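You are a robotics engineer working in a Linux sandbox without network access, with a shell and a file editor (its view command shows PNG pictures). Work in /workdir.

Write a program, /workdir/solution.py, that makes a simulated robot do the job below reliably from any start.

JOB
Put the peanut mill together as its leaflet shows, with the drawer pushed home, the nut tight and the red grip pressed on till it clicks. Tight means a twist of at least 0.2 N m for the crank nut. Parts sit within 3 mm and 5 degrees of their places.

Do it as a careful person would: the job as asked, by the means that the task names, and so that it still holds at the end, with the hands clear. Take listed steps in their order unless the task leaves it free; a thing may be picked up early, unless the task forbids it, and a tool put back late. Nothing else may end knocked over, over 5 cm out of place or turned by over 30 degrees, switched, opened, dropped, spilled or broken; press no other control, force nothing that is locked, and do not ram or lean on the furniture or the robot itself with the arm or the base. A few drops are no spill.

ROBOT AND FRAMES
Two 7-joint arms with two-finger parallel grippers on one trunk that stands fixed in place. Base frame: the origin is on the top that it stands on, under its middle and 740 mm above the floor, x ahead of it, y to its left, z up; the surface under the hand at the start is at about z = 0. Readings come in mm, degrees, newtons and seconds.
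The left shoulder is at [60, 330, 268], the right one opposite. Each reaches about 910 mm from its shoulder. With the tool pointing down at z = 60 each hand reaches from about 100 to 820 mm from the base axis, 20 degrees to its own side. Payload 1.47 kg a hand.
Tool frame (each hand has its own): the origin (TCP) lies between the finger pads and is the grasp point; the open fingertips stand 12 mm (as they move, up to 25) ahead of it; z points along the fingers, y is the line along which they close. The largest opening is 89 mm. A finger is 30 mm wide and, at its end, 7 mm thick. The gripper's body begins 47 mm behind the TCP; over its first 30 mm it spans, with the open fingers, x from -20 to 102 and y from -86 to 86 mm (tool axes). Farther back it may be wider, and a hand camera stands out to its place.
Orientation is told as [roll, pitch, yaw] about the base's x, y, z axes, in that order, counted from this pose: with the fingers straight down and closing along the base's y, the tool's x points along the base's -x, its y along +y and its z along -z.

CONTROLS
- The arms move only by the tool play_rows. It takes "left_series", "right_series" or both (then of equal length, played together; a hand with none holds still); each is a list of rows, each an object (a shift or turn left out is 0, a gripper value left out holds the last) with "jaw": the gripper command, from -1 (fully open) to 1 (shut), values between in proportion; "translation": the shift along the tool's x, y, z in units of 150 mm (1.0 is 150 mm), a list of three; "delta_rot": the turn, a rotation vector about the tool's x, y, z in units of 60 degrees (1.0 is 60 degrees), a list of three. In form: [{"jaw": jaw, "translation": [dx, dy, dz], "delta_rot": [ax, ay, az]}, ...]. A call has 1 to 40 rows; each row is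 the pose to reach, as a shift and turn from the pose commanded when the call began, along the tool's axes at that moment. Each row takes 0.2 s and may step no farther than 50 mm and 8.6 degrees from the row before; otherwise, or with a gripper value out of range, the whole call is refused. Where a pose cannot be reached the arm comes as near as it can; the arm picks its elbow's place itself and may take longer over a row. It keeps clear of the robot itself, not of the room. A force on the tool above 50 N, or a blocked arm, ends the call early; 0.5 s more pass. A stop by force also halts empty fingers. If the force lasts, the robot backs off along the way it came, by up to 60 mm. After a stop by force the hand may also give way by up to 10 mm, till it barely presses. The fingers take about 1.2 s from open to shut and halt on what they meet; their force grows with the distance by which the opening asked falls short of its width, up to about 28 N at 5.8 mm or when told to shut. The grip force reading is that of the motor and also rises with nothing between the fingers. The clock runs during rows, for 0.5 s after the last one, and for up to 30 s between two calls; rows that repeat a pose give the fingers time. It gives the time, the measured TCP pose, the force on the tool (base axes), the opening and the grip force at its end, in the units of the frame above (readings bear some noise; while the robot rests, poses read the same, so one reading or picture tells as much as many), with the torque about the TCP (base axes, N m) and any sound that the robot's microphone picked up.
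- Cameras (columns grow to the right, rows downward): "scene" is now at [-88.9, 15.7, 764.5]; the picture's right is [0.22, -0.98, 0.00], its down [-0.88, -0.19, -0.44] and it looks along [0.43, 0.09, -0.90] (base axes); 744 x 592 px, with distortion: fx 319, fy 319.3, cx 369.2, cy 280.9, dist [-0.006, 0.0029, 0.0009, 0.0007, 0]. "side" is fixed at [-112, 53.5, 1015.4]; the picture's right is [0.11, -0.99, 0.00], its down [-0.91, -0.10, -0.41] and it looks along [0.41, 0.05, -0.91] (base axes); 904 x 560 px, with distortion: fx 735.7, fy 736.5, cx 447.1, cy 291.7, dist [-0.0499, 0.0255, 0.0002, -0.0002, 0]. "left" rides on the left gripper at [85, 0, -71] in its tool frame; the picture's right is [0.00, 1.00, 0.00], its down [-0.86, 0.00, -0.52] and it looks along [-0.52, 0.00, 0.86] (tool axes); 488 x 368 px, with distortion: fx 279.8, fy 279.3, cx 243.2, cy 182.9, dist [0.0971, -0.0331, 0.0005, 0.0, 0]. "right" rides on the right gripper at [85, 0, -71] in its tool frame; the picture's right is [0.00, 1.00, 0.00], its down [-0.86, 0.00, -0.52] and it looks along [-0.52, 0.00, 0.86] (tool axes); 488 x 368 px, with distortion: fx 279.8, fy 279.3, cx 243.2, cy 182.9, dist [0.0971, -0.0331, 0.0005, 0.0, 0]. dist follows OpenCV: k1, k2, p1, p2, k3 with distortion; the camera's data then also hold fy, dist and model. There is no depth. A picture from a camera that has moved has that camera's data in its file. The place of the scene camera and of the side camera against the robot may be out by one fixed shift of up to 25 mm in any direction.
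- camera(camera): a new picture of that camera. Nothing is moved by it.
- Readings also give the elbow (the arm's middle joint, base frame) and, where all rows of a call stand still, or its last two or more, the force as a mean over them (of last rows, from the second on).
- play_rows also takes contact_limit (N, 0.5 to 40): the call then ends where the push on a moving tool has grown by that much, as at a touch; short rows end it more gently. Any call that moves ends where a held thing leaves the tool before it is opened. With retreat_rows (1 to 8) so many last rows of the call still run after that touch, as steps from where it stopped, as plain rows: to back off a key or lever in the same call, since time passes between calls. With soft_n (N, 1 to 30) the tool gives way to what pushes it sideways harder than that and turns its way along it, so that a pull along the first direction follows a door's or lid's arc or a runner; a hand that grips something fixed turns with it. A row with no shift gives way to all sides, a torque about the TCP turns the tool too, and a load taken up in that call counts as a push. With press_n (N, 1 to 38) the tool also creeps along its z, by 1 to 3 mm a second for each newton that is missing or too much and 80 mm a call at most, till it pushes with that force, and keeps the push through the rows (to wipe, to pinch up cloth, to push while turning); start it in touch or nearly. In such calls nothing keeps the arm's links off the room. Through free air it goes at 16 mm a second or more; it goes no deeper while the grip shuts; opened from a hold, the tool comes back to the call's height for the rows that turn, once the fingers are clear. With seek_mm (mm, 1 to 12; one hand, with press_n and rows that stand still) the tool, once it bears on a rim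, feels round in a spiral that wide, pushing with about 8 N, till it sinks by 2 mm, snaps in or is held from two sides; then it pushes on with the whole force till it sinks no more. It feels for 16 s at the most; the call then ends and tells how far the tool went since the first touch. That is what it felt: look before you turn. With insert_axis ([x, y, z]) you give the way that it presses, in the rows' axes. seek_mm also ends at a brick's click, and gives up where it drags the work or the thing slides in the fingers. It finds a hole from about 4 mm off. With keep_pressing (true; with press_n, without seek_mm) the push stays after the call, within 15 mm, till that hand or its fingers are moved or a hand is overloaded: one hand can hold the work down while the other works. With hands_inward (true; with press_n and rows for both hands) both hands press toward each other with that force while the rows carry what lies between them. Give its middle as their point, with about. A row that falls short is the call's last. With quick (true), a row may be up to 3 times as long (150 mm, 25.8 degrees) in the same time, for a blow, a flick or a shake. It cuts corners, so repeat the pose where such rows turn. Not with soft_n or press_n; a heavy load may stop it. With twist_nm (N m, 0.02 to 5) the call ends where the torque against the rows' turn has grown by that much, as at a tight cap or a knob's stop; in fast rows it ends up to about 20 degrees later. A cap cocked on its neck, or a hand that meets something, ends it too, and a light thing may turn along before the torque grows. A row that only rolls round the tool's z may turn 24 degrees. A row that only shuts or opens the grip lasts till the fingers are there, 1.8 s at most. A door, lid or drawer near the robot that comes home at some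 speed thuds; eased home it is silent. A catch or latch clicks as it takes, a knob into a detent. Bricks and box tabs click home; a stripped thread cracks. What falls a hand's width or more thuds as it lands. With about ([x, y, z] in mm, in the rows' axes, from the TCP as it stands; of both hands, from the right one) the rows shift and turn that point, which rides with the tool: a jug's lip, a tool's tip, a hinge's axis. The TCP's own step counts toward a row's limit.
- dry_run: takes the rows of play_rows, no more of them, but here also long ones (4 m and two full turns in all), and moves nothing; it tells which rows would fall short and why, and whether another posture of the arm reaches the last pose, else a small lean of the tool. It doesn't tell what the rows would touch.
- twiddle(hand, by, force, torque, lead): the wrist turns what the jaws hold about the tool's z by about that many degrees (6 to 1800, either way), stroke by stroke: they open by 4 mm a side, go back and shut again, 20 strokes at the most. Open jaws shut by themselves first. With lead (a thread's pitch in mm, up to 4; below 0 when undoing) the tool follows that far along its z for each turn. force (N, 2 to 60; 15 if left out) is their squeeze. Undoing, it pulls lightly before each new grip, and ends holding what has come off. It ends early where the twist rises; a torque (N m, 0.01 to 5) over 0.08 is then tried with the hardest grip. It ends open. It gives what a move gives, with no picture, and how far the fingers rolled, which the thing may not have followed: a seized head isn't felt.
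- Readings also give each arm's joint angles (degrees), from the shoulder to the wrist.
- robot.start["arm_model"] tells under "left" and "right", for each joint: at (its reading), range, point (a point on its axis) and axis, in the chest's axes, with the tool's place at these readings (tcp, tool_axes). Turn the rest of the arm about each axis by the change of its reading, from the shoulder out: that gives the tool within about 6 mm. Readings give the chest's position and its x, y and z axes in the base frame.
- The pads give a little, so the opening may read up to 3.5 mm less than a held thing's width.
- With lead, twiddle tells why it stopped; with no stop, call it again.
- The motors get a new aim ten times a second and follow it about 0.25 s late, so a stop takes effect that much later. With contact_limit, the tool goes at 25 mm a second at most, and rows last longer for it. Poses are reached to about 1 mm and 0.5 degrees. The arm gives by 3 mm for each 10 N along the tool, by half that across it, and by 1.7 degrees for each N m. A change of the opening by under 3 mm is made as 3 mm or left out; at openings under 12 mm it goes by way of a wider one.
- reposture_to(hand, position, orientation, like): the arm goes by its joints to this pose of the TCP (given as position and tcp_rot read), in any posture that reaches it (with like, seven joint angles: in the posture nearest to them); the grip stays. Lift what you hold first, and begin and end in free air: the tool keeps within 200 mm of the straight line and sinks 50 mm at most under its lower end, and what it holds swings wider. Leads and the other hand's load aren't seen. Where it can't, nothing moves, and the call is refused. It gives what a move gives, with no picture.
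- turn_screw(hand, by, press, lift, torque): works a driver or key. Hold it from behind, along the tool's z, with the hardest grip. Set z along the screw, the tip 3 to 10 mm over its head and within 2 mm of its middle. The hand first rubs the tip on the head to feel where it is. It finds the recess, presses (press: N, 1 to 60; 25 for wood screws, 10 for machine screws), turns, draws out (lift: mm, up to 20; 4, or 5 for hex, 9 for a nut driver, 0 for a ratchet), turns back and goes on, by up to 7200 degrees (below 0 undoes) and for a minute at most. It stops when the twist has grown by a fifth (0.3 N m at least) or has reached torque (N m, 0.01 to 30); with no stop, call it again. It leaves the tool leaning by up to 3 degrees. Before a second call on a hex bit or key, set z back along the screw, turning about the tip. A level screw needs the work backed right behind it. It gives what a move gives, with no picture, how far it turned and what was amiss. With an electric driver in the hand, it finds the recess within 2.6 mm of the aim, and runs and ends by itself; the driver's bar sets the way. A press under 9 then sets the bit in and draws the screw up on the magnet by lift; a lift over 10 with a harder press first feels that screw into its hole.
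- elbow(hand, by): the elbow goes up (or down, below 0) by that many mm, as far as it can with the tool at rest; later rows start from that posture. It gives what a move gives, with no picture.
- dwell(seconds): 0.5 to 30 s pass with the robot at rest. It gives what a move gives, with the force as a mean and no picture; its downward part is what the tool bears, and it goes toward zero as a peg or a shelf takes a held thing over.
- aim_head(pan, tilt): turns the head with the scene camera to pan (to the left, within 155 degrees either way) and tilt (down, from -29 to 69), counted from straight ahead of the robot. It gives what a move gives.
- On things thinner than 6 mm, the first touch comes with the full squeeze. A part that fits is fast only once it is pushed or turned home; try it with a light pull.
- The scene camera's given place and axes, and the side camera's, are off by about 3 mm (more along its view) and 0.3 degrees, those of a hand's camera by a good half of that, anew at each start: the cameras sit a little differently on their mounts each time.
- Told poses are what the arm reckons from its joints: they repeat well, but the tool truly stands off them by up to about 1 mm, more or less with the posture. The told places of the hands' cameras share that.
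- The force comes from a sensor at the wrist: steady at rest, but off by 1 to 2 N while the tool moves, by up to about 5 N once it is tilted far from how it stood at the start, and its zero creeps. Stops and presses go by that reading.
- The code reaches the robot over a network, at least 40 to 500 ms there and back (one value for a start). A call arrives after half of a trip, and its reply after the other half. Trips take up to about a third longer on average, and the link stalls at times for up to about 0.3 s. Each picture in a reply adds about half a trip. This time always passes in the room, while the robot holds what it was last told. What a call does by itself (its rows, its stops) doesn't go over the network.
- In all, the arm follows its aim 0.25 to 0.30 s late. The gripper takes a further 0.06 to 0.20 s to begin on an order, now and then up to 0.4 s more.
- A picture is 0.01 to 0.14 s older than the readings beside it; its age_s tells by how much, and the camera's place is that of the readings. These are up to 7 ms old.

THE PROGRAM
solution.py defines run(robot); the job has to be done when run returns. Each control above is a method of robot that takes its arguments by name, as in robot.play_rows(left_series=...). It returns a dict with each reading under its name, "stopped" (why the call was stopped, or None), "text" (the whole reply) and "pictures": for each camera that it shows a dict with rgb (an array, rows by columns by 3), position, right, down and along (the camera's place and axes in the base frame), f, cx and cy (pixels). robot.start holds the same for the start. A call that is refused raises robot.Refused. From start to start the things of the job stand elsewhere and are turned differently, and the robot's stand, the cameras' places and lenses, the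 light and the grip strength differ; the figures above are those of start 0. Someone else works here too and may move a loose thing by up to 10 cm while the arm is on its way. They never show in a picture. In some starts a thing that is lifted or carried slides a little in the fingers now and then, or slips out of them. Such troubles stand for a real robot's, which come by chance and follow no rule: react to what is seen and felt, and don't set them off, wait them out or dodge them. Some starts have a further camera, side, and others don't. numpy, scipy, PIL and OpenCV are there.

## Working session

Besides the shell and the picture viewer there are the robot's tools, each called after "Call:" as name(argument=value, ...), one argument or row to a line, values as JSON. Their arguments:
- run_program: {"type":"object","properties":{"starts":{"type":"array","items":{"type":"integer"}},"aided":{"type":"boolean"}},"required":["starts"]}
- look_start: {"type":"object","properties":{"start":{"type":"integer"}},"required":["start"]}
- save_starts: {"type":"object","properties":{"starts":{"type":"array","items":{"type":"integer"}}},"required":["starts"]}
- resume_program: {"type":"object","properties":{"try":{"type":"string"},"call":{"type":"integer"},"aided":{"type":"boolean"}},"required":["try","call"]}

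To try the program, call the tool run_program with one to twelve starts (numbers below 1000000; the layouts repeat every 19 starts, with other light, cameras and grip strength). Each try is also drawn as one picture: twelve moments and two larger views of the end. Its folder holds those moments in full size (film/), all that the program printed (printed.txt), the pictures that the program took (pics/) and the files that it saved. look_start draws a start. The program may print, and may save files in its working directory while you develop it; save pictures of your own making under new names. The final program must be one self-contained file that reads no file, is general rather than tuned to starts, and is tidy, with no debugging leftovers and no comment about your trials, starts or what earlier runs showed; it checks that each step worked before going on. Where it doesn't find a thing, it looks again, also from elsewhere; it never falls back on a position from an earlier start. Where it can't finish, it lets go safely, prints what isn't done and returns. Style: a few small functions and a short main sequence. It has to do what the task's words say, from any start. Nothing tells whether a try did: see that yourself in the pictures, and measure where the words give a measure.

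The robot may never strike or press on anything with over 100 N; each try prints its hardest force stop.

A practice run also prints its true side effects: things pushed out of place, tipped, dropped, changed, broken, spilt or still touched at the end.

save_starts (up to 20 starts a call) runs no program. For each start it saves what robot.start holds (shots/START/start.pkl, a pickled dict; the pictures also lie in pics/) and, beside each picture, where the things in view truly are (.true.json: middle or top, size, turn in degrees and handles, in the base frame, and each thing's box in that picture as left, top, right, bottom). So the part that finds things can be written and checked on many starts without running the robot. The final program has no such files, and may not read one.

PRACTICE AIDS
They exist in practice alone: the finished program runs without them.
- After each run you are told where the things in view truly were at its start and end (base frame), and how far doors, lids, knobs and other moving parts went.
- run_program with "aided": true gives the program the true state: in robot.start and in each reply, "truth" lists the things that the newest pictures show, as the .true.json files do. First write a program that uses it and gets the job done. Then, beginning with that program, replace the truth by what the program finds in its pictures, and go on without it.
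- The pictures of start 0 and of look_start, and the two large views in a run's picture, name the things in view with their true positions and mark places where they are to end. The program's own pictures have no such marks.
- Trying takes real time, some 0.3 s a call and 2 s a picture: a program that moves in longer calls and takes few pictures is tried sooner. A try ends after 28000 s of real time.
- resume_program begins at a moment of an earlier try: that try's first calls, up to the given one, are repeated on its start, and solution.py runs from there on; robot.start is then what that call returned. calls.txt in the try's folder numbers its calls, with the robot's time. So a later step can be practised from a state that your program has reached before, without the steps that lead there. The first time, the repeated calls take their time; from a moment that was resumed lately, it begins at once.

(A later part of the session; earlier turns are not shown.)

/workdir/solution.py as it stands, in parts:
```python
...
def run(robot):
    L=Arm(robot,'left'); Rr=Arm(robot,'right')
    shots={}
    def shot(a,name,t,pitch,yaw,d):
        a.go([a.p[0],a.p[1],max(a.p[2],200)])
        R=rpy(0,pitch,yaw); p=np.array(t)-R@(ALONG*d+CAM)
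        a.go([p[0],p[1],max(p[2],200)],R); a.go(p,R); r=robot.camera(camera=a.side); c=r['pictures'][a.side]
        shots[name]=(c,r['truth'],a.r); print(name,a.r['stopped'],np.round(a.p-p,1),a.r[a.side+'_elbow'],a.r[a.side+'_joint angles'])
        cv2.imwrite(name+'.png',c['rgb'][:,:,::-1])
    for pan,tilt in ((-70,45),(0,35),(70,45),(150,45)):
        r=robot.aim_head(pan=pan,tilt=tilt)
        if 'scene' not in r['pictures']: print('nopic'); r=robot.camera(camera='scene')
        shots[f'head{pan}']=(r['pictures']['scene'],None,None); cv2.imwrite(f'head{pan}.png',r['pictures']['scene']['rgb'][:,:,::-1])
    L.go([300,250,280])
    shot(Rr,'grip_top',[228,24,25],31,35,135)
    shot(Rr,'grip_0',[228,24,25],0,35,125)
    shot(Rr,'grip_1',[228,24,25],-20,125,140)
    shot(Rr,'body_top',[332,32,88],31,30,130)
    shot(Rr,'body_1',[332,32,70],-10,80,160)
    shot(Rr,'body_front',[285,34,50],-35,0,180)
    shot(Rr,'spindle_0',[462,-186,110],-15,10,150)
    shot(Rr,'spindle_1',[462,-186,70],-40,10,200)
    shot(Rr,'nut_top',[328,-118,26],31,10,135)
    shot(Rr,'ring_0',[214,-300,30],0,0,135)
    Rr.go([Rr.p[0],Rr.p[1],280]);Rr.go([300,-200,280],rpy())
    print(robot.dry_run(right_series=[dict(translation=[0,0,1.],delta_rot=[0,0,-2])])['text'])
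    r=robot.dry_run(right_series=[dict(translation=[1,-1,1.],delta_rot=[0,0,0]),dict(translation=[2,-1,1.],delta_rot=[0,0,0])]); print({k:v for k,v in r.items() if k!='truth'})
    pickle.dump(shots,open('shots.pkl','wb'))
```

View /workdir/v/m.png

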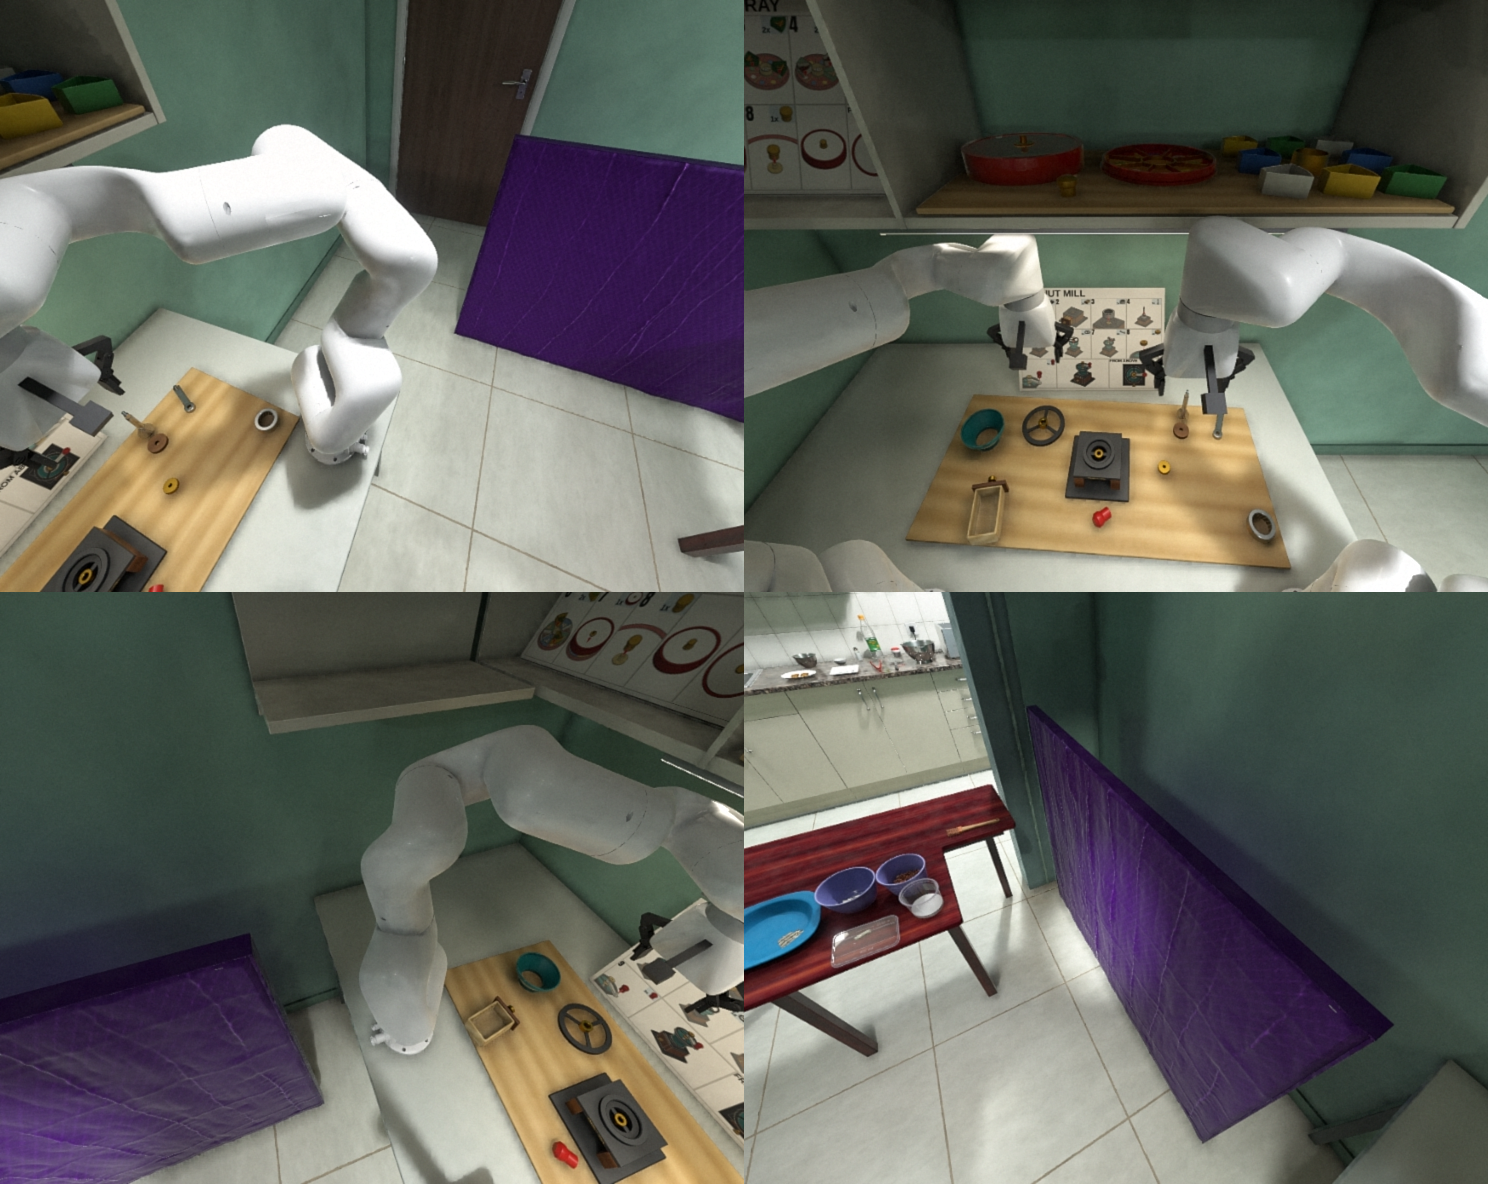

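View /workdir/v/m2.png

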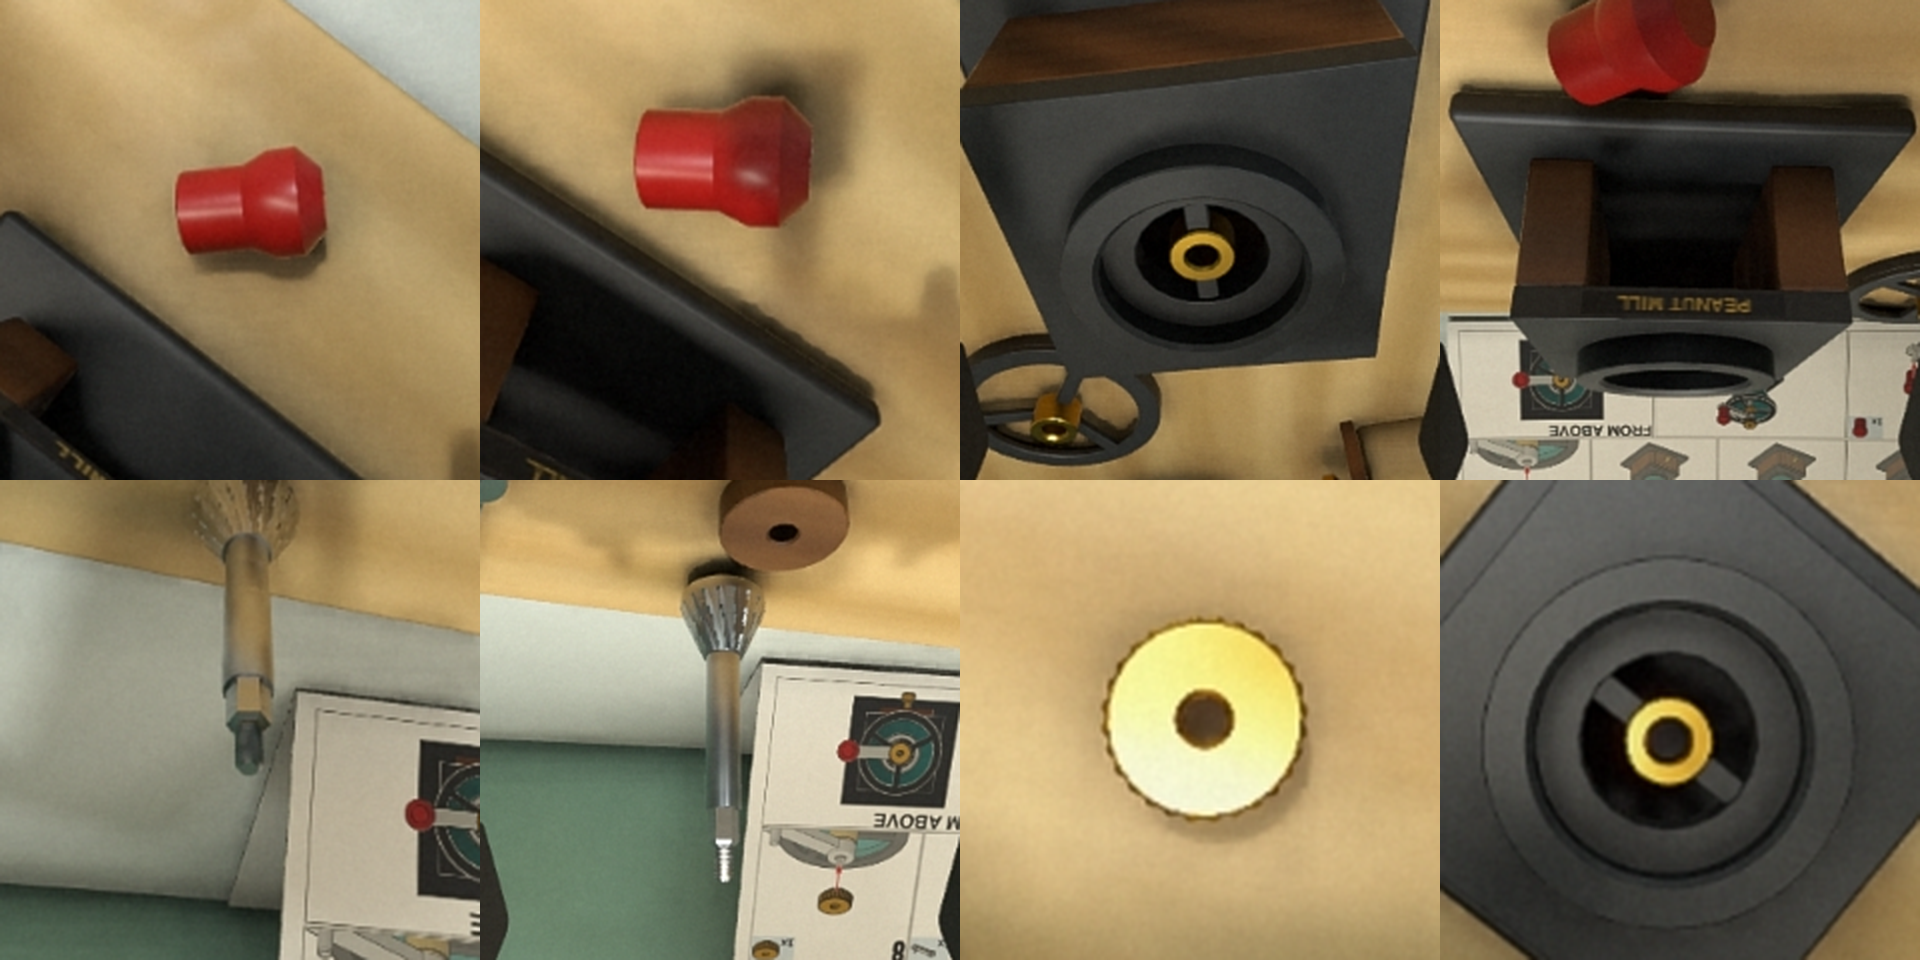

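```bash
cd /workdir; cat > dev/geo.py <<'EOF'
import numpy as np, cv2, pickle
def K(c): return np.array([[c['f'],0,c['cx']],[0,c['fy'],c['cy']],[0,0,1.]])
def axes(c): return np.array([c['right'],c['down'],c['along']],float).T
def ray(c,u,v):
    n=cv2.undistortPoints(np.array([[[u,v]]],float),K(c),np.array(c['dist'],float))[0,0]
    return axes(c)@np.array([n[0],n[1],1])
def onz(c,u,v,z):
    d=ray(c,u,v); p=np.array(c['position']); return p+d*(z-p[2])/d[2]
def proj(c,P):
    Q=(np.asarray(P,float)-c['position'])@axes(c)
    return cv2.projectPoints(Q.reshape(-1,3),np.zeros(3),np.zeros(3),K(c),np.array(c['dist'],float))[0].reshape(-1,2)
def above(c,u,v,xy):
    d=ray(c,u,v); p=np.array(c['position']); t=((np.array(xy[:2])-p[:2])@d[:2])/(d[:2]@d[:2]); return p+t*d
EOF
python3 - <<'EOF'
import sys; sys.path.insert(0,'dev')
from geo import *
np.set_printoptions(precision=0,suppress=True)
s=pickle.load(open('runs/004_start1/shots.pkl','rb'))
c=s['head-70'][0]; b=onz(c,456,331,-740); print('R',b,onz(c,742,422,-740),above(c,518,135,b))
print('table',onz(c,159,308,0),onz(c,338,590,0),onz(c,380,470,0))
c=s['head70'][0]; b=onz(c,322,1103-592,-740); print('L',b,onz(c,70,1183-592,-740),above(c,248,955-592,b))
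print('table',onz(c,314,896-592,0),onz(c,520,842-592,0),onz(c,420,1183-592,0))
print('shelfL',onz(c,268,714-592,620),onz(c,535,688-592,620))
c=s['head0'][0]; print('shelf',onz(c,920-744,212,620),onz(c,1453-744,212,620),onz(c,1100-744,218,620))
p=onz(c,1100-744,218,620); print(above(c,1100-744,230,p),above(c,1100-744,235,p),above(c,1100-744,235,p+[60,0,0]))
print('table',onz(c,1262-744,343,0),onz(c,1350-744,520,0),onz(c,1000-744,343,0))
EOF
```

```text
R [ -213. -1321.  -740.] [-1551. -1258.  -740.] [ -214. -1321.   368.]
table [ 737. -493.    0.] [-67. -92.   0.] [ -76. -298.    0.]
L [-211.  403. -740.] [-1078.   479.  -740.] [-210.  403.  355.]
table [-58. 801.   0.] [746. 799.   0.] [-36.  80.   0.]
shelfL [-94. 623. 620.] [369. 591. 620.]
shelf [401. 287. 620.] [ 402. -505.  620.] [379.  19. 620.]
[379.  19. 601.] [379.  19. 593.] [438.  22. 563.]
table [ 738. -510.    0.] [ 223. -504.    0.] [738. 389.   0.]
```

```bash
cd /workdir; cat >> dev/geo.py <<'EOF'
def tri(*obs):
    A=np.zeros((3,3));b=np.zeros(3)
    for c,u,v in obs:
        d=ray(c,u,v); d/=np.linalg.norm(d); M=np.eye(3)-np.outer(d,d); A+=M; b+=M@c['position']
    return np.linalg.solve(A,b)
EOF
python3 - <<'EOF'
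import sys; sys.path.insert(0,'dev')
from geo import *
np.set_printoptions(precision=0,suppress=True)
s=pickle.load(open('runs/004_start1/shots.pkl','rb'))
a=s['head70'][0];b=s['head150'][0]
print(a['position'],b['position'])
print(tri((a,250,343),(b,648,432)),tri((a,322,511),(b,459,550)))
ims=[]
for i in range(19):
    s=pickle.load(open(f'shots/{i}/start.pkl','rb')); c=s['pictures']['scene']
    ims.append(cv2.resize(c['rgb'][:,:,::-1],None,fx=.5,fy=.5,interpolation=cv2.INTER_AREA))
    print(i,s['left_elbow'],s['right_elbow'],s['left_joint angles'],s['right_joint angles'])
ims.append(ims[0]*0)
cv2.imwrite('v/m.png',np.vstack([np.hstack(ims[k:k+5]) for k in range(0,20,5)]))
EOF
```

```text
[-126.   93.  793.] [-246.   50.  793.]
[-203.  432.  366.] [-208.  391. -681.]
0 [33.1, 389.1, 559.0] [-13.0, -430.8, 538.0] [52.1, -22.0, -15.9, 125.5, -6.1, 75.8, -141.1] [50.9, -34.9, -7.6, 129.3, -4.4, 85.4, -135.1]
1 [51.0, 352.9, 565.0] [-18.1, -407.1, 545.0] [39.5, -13.9, -13.7, 121.3, -3.6, 72.3, -152.7] [43.6, -31.7, -1.8, 122.7, -0.9, 88.9, -138.0]
2 [23.8, 353.0, 562.9] [20.8, -473.9, 526.0] [40.3, -18.3, 5.9, 111.8, 1.9, 86.5, -134.1] [65.8, -39.0, -26.0, 120.6, -16.1, 95.1, -136.5]
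3 [45.1, 344.0, 564.9] [-19.9, -175.2, 508.9] [47.7, -14.2, 2.0, 110.2, 0.5, 84.0, -130.5] [-52.8, -43.9, 34.3, 133.0, 23.0, 85.8, 151.6]
4 [12.9, 369.1, 558.9] [-28.0, -503.0, 494.1] [42.5, -21.9, 3.1, 127.0, 1.3, 75.1, -134.8] [56.7, -49.9, -24.1, 138.4, -18.2, 89.0, -139.1]
5 [24.8, 483.1, 521.0] [93.0, -309.0, 562.9] [65.1, -39.3, -38.7, 130.2, -23.7, 82.9, -143.0] [27.5, -2.6, 4.1, 111.5, 0.2, 71.1, -148.5]
6 [10.0, 370.0, 559.2] [-18.1, -505.9, 495.1] [41.2, -22.5, 3.2, 113.4, 1.1, 88.9, -136.0] [60.0, -49.5, -23.0, 127.9, -17.5, 98.9, -138.2]
7 [48.9, 355.1, 563.8] [59.9, -494.1, 517.0] [39.2, -14.5, -14.2, 123.9, -3.7, 70.2, -153.3] [76.4, -39.7, -46.2, 129.9, -27.9, 81.1, -137.7]
8 [11.1, 369.1, 559.1] [16.0, -449.9, 537.0] [40.9, -22.3, 3.3, 113.3, 1.2, 89.0, -136.0] [60.1, -34.4, -24.4, 129.8, -13.6, 82.4, -138.5]
9 [23.2, 359.9, 561.9] [1.2, -509.0, 499.0] [42.6, -19.3, 3.4, 110.9, 1.1, 88.3, -134.1] [65.0, -48.3, -25.0, 125.1, -18.7, 99.8, -135.7]
10 [6.1, 390.0, 555.0] [41.1, -408.2, 554.9] [36.9, -25.1, -17.4, 131.1, -7.6, 73.0, -156.5] [61.0, -24.5, -23.8, 128.3, -10.0, 74.5, -138.2]
11 [18.1, 362.1, 560.9] [13.1, -482.9, 519.2] [41.3, -20.3, 3.9, 111.5, 1.5, 88.6, -134.9] [64.8, -41.5, -25.4, 122.2, -16.7, 96.4, -136.6]
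12 [52.2, 338.0, 565.0] [9.9, -468.9, 526.0] [39.8, -12.3, -1.1, 118.8, -0.4, 73.5, -141.4] [61.6, -38.8, -24.7, 126.9, -15.2, 89.3, -138.0]
13 [78.1, 311.0, 565.1] [-5.9, -195.0, 525.0] [38.0, -5.1, 4.8, 110.9, 0.4, 74.2, -137.3] [-52.7, -38.3, 34.4, 134.5, 20.9, 79.3, 151.5]
14 [11.9, 387.0, 556.0] [66.0, -295.0, 564.1] [48.0, -24.7, -2.7, 115.2, -1.2, 89.4, -134.7] [-73.3, -15.9, 17.5, 121.9, 5.0, 73.3, 122.1]
15 [37.1, 342.1, 565.2] [-29.0, -183.1, 511.0] [41.6, -14.9, 7.3, 118.5, 1.9, 76.3, -131.8] [-50.7, -43.9, 27.7, 131.5, 18.8, 89.0, 149.6]
16 [77.9, 492.1, 517.0] [55.8, -332.0, 566.0] [82.2, -39.1, -49.2, 127.0, -28.8, 82.1, -135.4] [37.6, -11.0, 1.2, 121.1, 0.3, 69.9, -141.2]
17 [26.0, 361.0, 562.0] [-24.0, -414.0, 541.1] [38.2, -19.0, -3.6, 128.1, -1.2, 70.9, -144.7] [43.8, -33.7, -2.3, 132.2, -1.3, 81.6, -137.9]
18 [1.0, 378.1, 556.0] [9.0, -493.1, 511.9] [40.9, -25.1, 2.3, 115.5, 1.0, 89.6, -137.1] [64.9, -44.0, -25.3, 123.3, -17.4, 97.7, -136.2]
```

View /workdir/v/m.png

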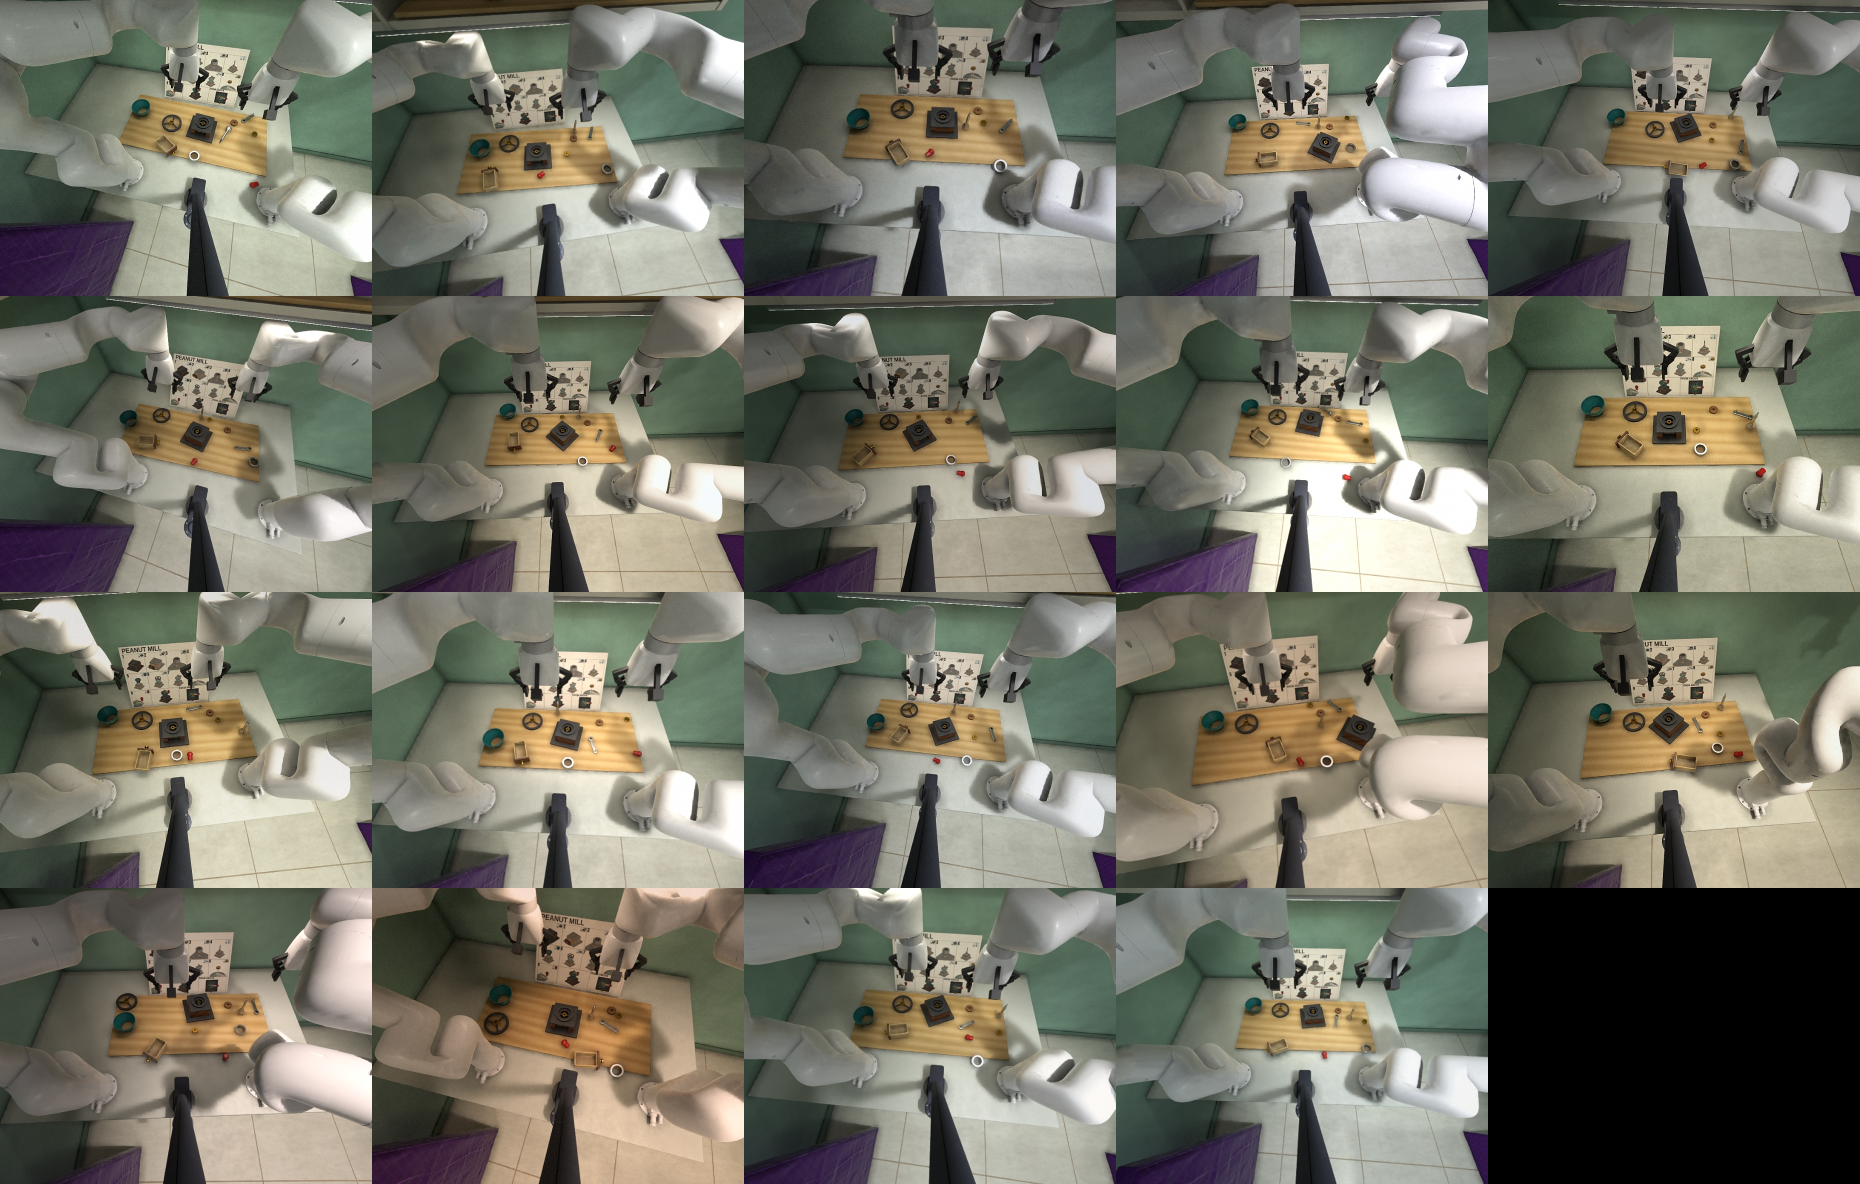

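```bash
cd /workdir; cat > dev/vis.py <<'EOF'
import numpy as np, cv2
from scipy.spatial.transform import Rotation

def pose(p=(0, 0, 0), R=np.eye(3)):
    T = np.eye(4); T[:3, :3], T[:3, 3] = R, p
    return T
def rot(v): return cv2.Rodrigues(np.radians(np.asarray(v, float)))[0]
def apply(T, P): return np.asarray(P) @ T[:3, :3].T + T[:3, 3]
inv = np.linalg.inv
def unit(v): return v / (np.linalg.norm(v, axis=-1, keepdims=True) + 1e-12)

class Box:
    def __init__(s, x, y, z, at=np.eye(4), skip=()):
        s.lo, s.hi = np.array([x, y, z], float).T
        s.at, s.back = at, inv(at)
        P, D = [], []
        for k in range(3):
            i, j = (k + 1) % 3, (k + 2) % 3
            n = max(1, int((s.hi[k] - s.lo[k]) / 2.5))
            for a in (s.lo[i], s.hi[i]):
                for b in (s.lo[j], s.hi[j]):
                    p = np.zeros((n, 3)); p[:, i], p[:, j] = a, b
                    p[:, k] = s.lo[k] + (np.arange(n) + .5) / n * (s.hi[k] - s.lo[k])
                    P.append(p); D.append(np.tile(np.eye(3)[k], (n, 1)))
        s.P, s.D = np.vstack(P), np.vstack(D)
    def gap(s, P):
        q = np.abs(P - (s.lo + s.hi) / 2) - (s.hi - s.lo) / 2
        return np.linalg.norm(np.maximum(q, 0), axis=-1) + np.minimum(q.max(-1), 0)
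    def edges(s, eye): return s.P, s.D

class Lathe:
    """profile: (r,z) counter-clockwise"""
    def __init__(s, profile, at=np.eye(4)):
        s.rz = np.array(profile, float); s.at, s.back = at, inv(at)
        P, D = [], []
        for r, z in s.rz[s.rz[:, 0] > 0]:
            a = np.linspace(0, 2 * np.pi, max(16, int(2.5 * r)), endpoint=False)
            P.append(np.c_[r * np.cos(a), r * np.sin(a), np.full(len(a), z)])
            D.append(np.c_[-np.sin(a), np.cos(a), 0 * a])
        s.P, s.D = np.vstack(P), np.vstack(D)
        s.lo = np.array([0, s.rz[:, 1].min()]) - 2
        img = np.zeros((np.ceil((s.rz.max(0) + 2 - s.lo) * 8).astype(int))[::-1], np.uint8)
        ring = np.where(s.rz[:, :1] > 0, s.rz, s.rz - [2, 0])
        cv2.fillPoly(img, [np.round((ring - s.lo) * 8).astype(np.int32)], 1)
        s.table = (cv2.distanceTransform(1 - img, cv2.DIST_L2, 5) - cv2.distanceTransform(img, cv2.DIST_L2, 5)) / 8
    def gap(s, P):
        q = (np.stack([np.hypot(P[..., 0], P[..., 1]), P[..., 2]], -1) - s.lo) * 8
        k = np.clip(np.round(q), 0, np.array(s.table.shape[::-1]) - 1).astype(int)
        return s.table[k[..., 1], k[..., 0]] + np.linalg.norm(q - k, axis=-1) / 8
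    def edges(s, eye):
        P, D = [s.P], [s.D]
        rho, phi = np.hypot(*eye[:2]) + 1e-9, np.arctan2(eye[1], eye[0])
        for a, b in zip(s.rz, np.roll(s.rz, -1, 0)):
            nr, nz = b[1] - a[1], a[0] - b[0]
            if nr <= 0.5: continue
            c = (a[0] * nr - nz * (eye[2] - a[1])) / (nr * rho)
            if abs(c) >= 1: continue
            n = max(1, int(np.linalg.norm(b - a) / 2))
            q = a + (b - a) * (np.arange(n)[:, None] + .5) / n
            for t in (phi + np.arccos(c), phi - np.arccos(c)):
                M = np.array([[np.cos(t), np.sin(t), 0], [0, 0, 1]])
                P.append(q @ M); D.append(np.tile(unit(b - a) @ M, (n, 1)))
        return np.vstack(P), np.vstack(D)

STEPS = np.cumsum(np.minimum(1.0 + 0.15 * np.arange(70), 2.5))
class Shape:
    def __init__(s, *solids): s.solids = solids
    def gap(s, P): return np.min([o.gap(apply(o.back, P)) for o in s.solids], 0)
    def edges(s, eye):
        P, D = [], []
        for o in s.solids:
            p, d = o.edges(apply(o.back, eye)); P.append(apply(o.at, p)); D.append(d @ o.at[:3, :3].T)
        return np.vstack(P), np.vstack(D)
    def hides(s, P, eye):
        return (s.gap(P[:, None] + unit(eye - P)[:, None] * STEPS[:, None]) < -0.3).any(1)

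class View:
    def __init__(s, c):
        s.rgb = c['rgb']
        s.T = pose(c['position'], Rotation.from_matrix(np.array([c['right'], c['down'], c['along']], float).T).as_matrix())
        s.f, s.c, s.k = np.array([c['f'], c.get('fy', c['f'])]), np.array([c['cx'], c['cy']]), np.array(c.get('dist', [0] * 5))
        img = cv2.GaussianBlur(np.log(s.rgb.astype(np.float32) + 25), (0, 0), 0.7)
        s.gx, s.gy = (cv2.Scharr(img, -1, *d, scale=1 / 32) for d in ((1, 0), (0, 1)))
    def project(s, P, T=None):
        T = s.T if T is None else T
        Q = (P - T[:3, 3]) @ T[:3, :3]
        x, y = (Q[..., i] / np.maximum(Q[..., 2], 1) for i in (0, 1))
        r2 = np.minimum(x * x + y * y, 2.2); k1, k2, p1, p2, k3 = s.k
        g = 1 + r2 * (k1 + r2 * (k2 + r2 * k3))
        return np.stack([x * g + 2 * p1 * x * y + p2 * (r2 + 2 * x * x), y * g + p1 * (r2 + 2 * y * y) + 2 * p2 * x * y], -1) * s.f + s.c
    def inside(s, uv, m=3):
        return ((uv > m) & (uv < np.array(s.rgb.shape[1::-1]) - 1 - m)).all(-1)
    def steps(s, uv, n, reach):
        t = np.arange(-reach, reach + .01, .5)
        at = (uv[:, None] + n[:, None] * t[:, None]).astype(np.float32)
        gx, gy = (cv2.remap(g, at, None, cv2.INTER_CUBIC) for g in (s.gx, s.gy))
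        nx, ny = n[:, 0, None, None], n[:, 1, None, None]
        a = np.linalg.norm(gx * nx + gy * ny, axis=-1); b = np.linalg.norm(gy * nx - gx * ny, axis=-1)
        l, m, r = a[:, :-2], a[:, 1:-1], a[:, 2:]
        peak = (m > l) & (m >= r)
        where = t[1:-1] + 0.25 * (l - r) / np.minimum(l - 2 * m + r, -1e-9) * peak
        w = peak * m * m / (m * m + 0.05 ** 2) * np.exp(-(b[:, 1:-1] / (m + 1e-6) / 0.5) ** 2)
        return where, w
EOF
cat > dev/dims.py <<'EOF'
import sys; sys.path.insert(0,'/workdir/dev')
from vis import *
import pickle
def overlay(v,sh,T,scale=4,half=120,Tc=None,color=(0,255,0)):
    Tc=v.T if Tc is None else Tc
    eye=apply(inv(T),Tc[:3,3]); P,D=sh.edges(eye); ok=~sh.hides(P,eye)
    uv=v.project(apply(T,P[ok]),Tc); c=(uv.min(0)+uv.max(0))/2
    half=max((uv.max(0)-uv.min(0)).max()/2+6,20); S=half and scale/(2*half)
    M=np.array([[S,0,-(c[0]-half)*S],[0,S,-(c[1]-half)*S]])
    im=cv2.warpAffine(v.rgb[:,:,::-1],M,(scale,scale),flags=cv2.INTER_CUBIC)
    im=(255*(im/255.)**0.7).astype(np.uint8)
    for p in uv@M[:,:2].T+M[:,2]: cv2.circle(im,(int(round(p[0]*8)),int(round(p[1]*8))),9,color,-1,cv2.LINE_AA,3)
    return im
def sheet(ims,cols,name='/workdir/v/m.png'):
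    ims=list(ims)
    while len(ims)%cols: ims.append(ims[0]*0)
    cv2.imwrite(name,np.vstack([np.hstack(ims[k:k+cols]) for k in range(0,len(ims),cols)]))
def rect(v,T,z,half,px=8,Tc=None,c=(0,0)):
    g=np.arange(-half*px,half*px)/px
    X,Y=np.meshgrid(g+c[0],-g+c[1]); uv=v.project(apply(T,np.stack([X,Y,0*X+z],-1)),Tc).astype(np.float32)
    return cv2.remap(v.rgb[:,:,::-1].copy(),uv,None,cv2.INTER_CUBIC)
def cyl(r,z0,z1,r0=0,at=np.eye(4)): return Lathe([(r0,z0),(r,z0),(r,z1),(r0,z1)],at)
Y=pose(R=rot([90,0,0]))
def body(d):
    h=d['h'];w=d['w']
    return Shape(Box((-70,70),(-70,70),(0,d['base'])),Box((-h,-w),(-h,h),(d['base'],d['lid'])),Box((w,h),(-h,h),(d['base'],d['lid'])),
      Box((-h,h),(-h,h),(d['lid'],d['top'])),cyl(d['co'],d['top'],76,d['ci']),cyl(d['hole'],d['top']-1,d['seat']),cyl(d['bo'],d['top']-1,d['bz'],d['bi']))
BODY=dict(h=51,w=29,base=10,lid=57,top=68,co=35.5,ci=26.8,hole=17.5,seat=68,bo=8.7,bi=4.8,bz=68.1)
def drawer(d):
    w,t,f,b,h=d['w'],d['t'],d['f'],d['b'],d['h']
    return Shape(Box((-w,-w+t),(f,b),(0,h)),Box((w-t,w),(f,b),(0,h)),Box((-w,w),(b-t,b),(0,h)),Box((-w,w),(f,f+t),(0,h)),
      Box((-d['W'],d['W']),(d['F'],f),(0,d['H'])),Lathe([(0,-d['F']),(d['r0'],-d['F']),(d['r0'],d['k']),(d['r1'],d['k']),(d['r1'],58),(0,58)],pose((0,0,d['kz']))@Y))
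DRAWER=dict(w=27,t=4,f=-32,b=58,h=38,W=35,F=-39,H=43,r0=4,r1=10,k=49,kz=21)
def ring(d): return Shape(cyl(d['ro'],0,d['h'],d['ri']))
RING=dict(ro=26,ri=19.5,h=22)
def guide(d):
    return Shape(cyl(d['ro'],0,d['h'],d['ri']),cyl(d['ho'],d['h0'],d['hh'],d['hi']),*[Box((-d['s'],d['s']),(d['ho'],d['ri']),(d['h0'],d['h']),pose(R=rot([0,0,a]))) for a in (0,120,240)])
GUIDE=dict(ro=54.5,ri=43,h=10,h0=5,ho=11,hi=6.8,hh=20.5,s=3.5)
def hopper(d): return Shape(Lathe([(d['ri'],0),(d['r0'],0),(d['r0'],d['z0']),(d['R'],d['z1']),(d['R'],56),(d['Ri'],56),(d['Ri'],d['z1']),(d['ri'],d['z0'])]))
HOPPER=dict(ri=26.8,r0=31,z0=14,R=50,Ri=47.5,z1=46)
def spindle(d): return Shape(Lathe([(0,0),(d['p'],0),(d['p'],d['z0']),(d['c0'],d['z0']),(d['c0'],d['z1']),(d['c1'],d['z2']),(d['s'],d['z2']),(d['s'],d['z3']),(d['x'],d['z3']),(d['x'],d['z4']),(d['t'],d['z4']),(d['t'],113),(0,113)]))
SPINDLE=dict(p=4,z0=9,c0=16,z1=12,c1=8,z2=31,s=6,z3=89,x=4.6,z4=101,t=2.8)
def crank(d): return Shape(cyl(d['ro'],0,d['hh'],d['ri']),Box((d['ro']-1,d['L']),(-d['w'],d['w']),(0,d['h'])),cyl(d['pr'],d['h'],24,at=pose((d['px'],0,0))))
CRANK=dict(ro=10.5,ri=4.6,hh=12,L=79,w=7,h=8,pr=3.5,px=72)
def nut(d): return Shape(cyl(d['ro'],0,d['h'],d['ri']))
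NUT=dict(ro=14,ri=3.8,h=14)
def grip(d): return Shape(Lathe([(0,0),(d['r0'],0),(d['r0'],d['z0']),(d['r1'],d['z1']),(d['r1'],d['z2']),(d['r2'],36),(0,36)]))
GRIP=dict(r0=11,z0=17,r1=14,z1=23,z2=30,r2=8)
def flat(x,y,z,yaw): return pose((x,y,z),rot([0,0,yaw]))
def lying(c,az,tilt,L):
    R=rot([0,0,az])@rot([0,tilt,0]); return pose(np.array(c)-R[:,2]*L/2,R)
S0=pickle.load(open('/workdir/runs/003_start0/shots.pkl','rb')); S1=pickle.load(open('/workdir/runs/004_start1/shots.pkl','rb'))
V0={k:View(v[0]) for k,v in S0.items()}; V1={k:View(v[0]) for k,v in S1.items()}
JOBS=[('body',body,BODY,flat(361,30,12,-95),[(V0[k],0) for k in('body_top','body_0','body_front','ring_0','drawer_1')]),
('body',body,BODY,flat(332,32,12,-93),[(V1[k],2) for k in('body_top','body_1','body_front')]),
('drawer',drawer,DRAWER,flat(214,185,12,-35),[(V0[k],0) for k in('drawer_top','drawer_0','drawer_1','drawer_2')]),
('ring',ring,RING,flat(195,42,12,0),[(V0[k],0) for k in('ring_top','ring_0','drawer_1')]),
('guide',guide,GUIDE,flat(363,199,12,23),[(V0[k],0) for k in('guide_top','guide_0','drawer_1')]),
('hopper',hopper,HOPPER,flat(403,380,12,0),[(V0[k],0) for k in('hopper_top','hopper_0','drawer_2')]),
('spindle',spindle,SPINDLE,lying((348,-94,22),-162,97,113),[(V0[k],1) for k in('spindle_top','spindle_0','spindle_1','spindle_2')]),
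('spindle',spindle,SPINDLE,flat(462,-186,12,0),[(V1[k],2) for k in('spindle_0','spindle_1')]),
('crank',crank,CRANK,flat(481,-209,12,-44)@pose((-34.5,0,0)),[(V0[k],1) for k in('crank_top','crank_0','crank_1')]),
('nut',nut,NUT,flat(386,-248,12,0),[(V0[k],1) for k in('nut_top','nut_0')]),
('nut',nut,NUT,flat(328,-118,12,0),[(V1[k],2) for k in('nut_top',)]),
('grip',grip,GRIP,lying((228,24,25),125,82,36),[(V1[k],2) for k in('grip_top',)]),
]
if __name__=='__main__':
    ims=[]
    for n,f,d,T,vs in JOBS:
        for v,_ in vs[:2]: ims.append(overlay(v,f(d),T,380))
    sheet(ims[:20]+ims[-1:],5) if 0 else sheet(ims[:2]+ims[3:19]+ims[-2:],5)
EOF
python3 dev/dims.py
```

```text
(no output)
```

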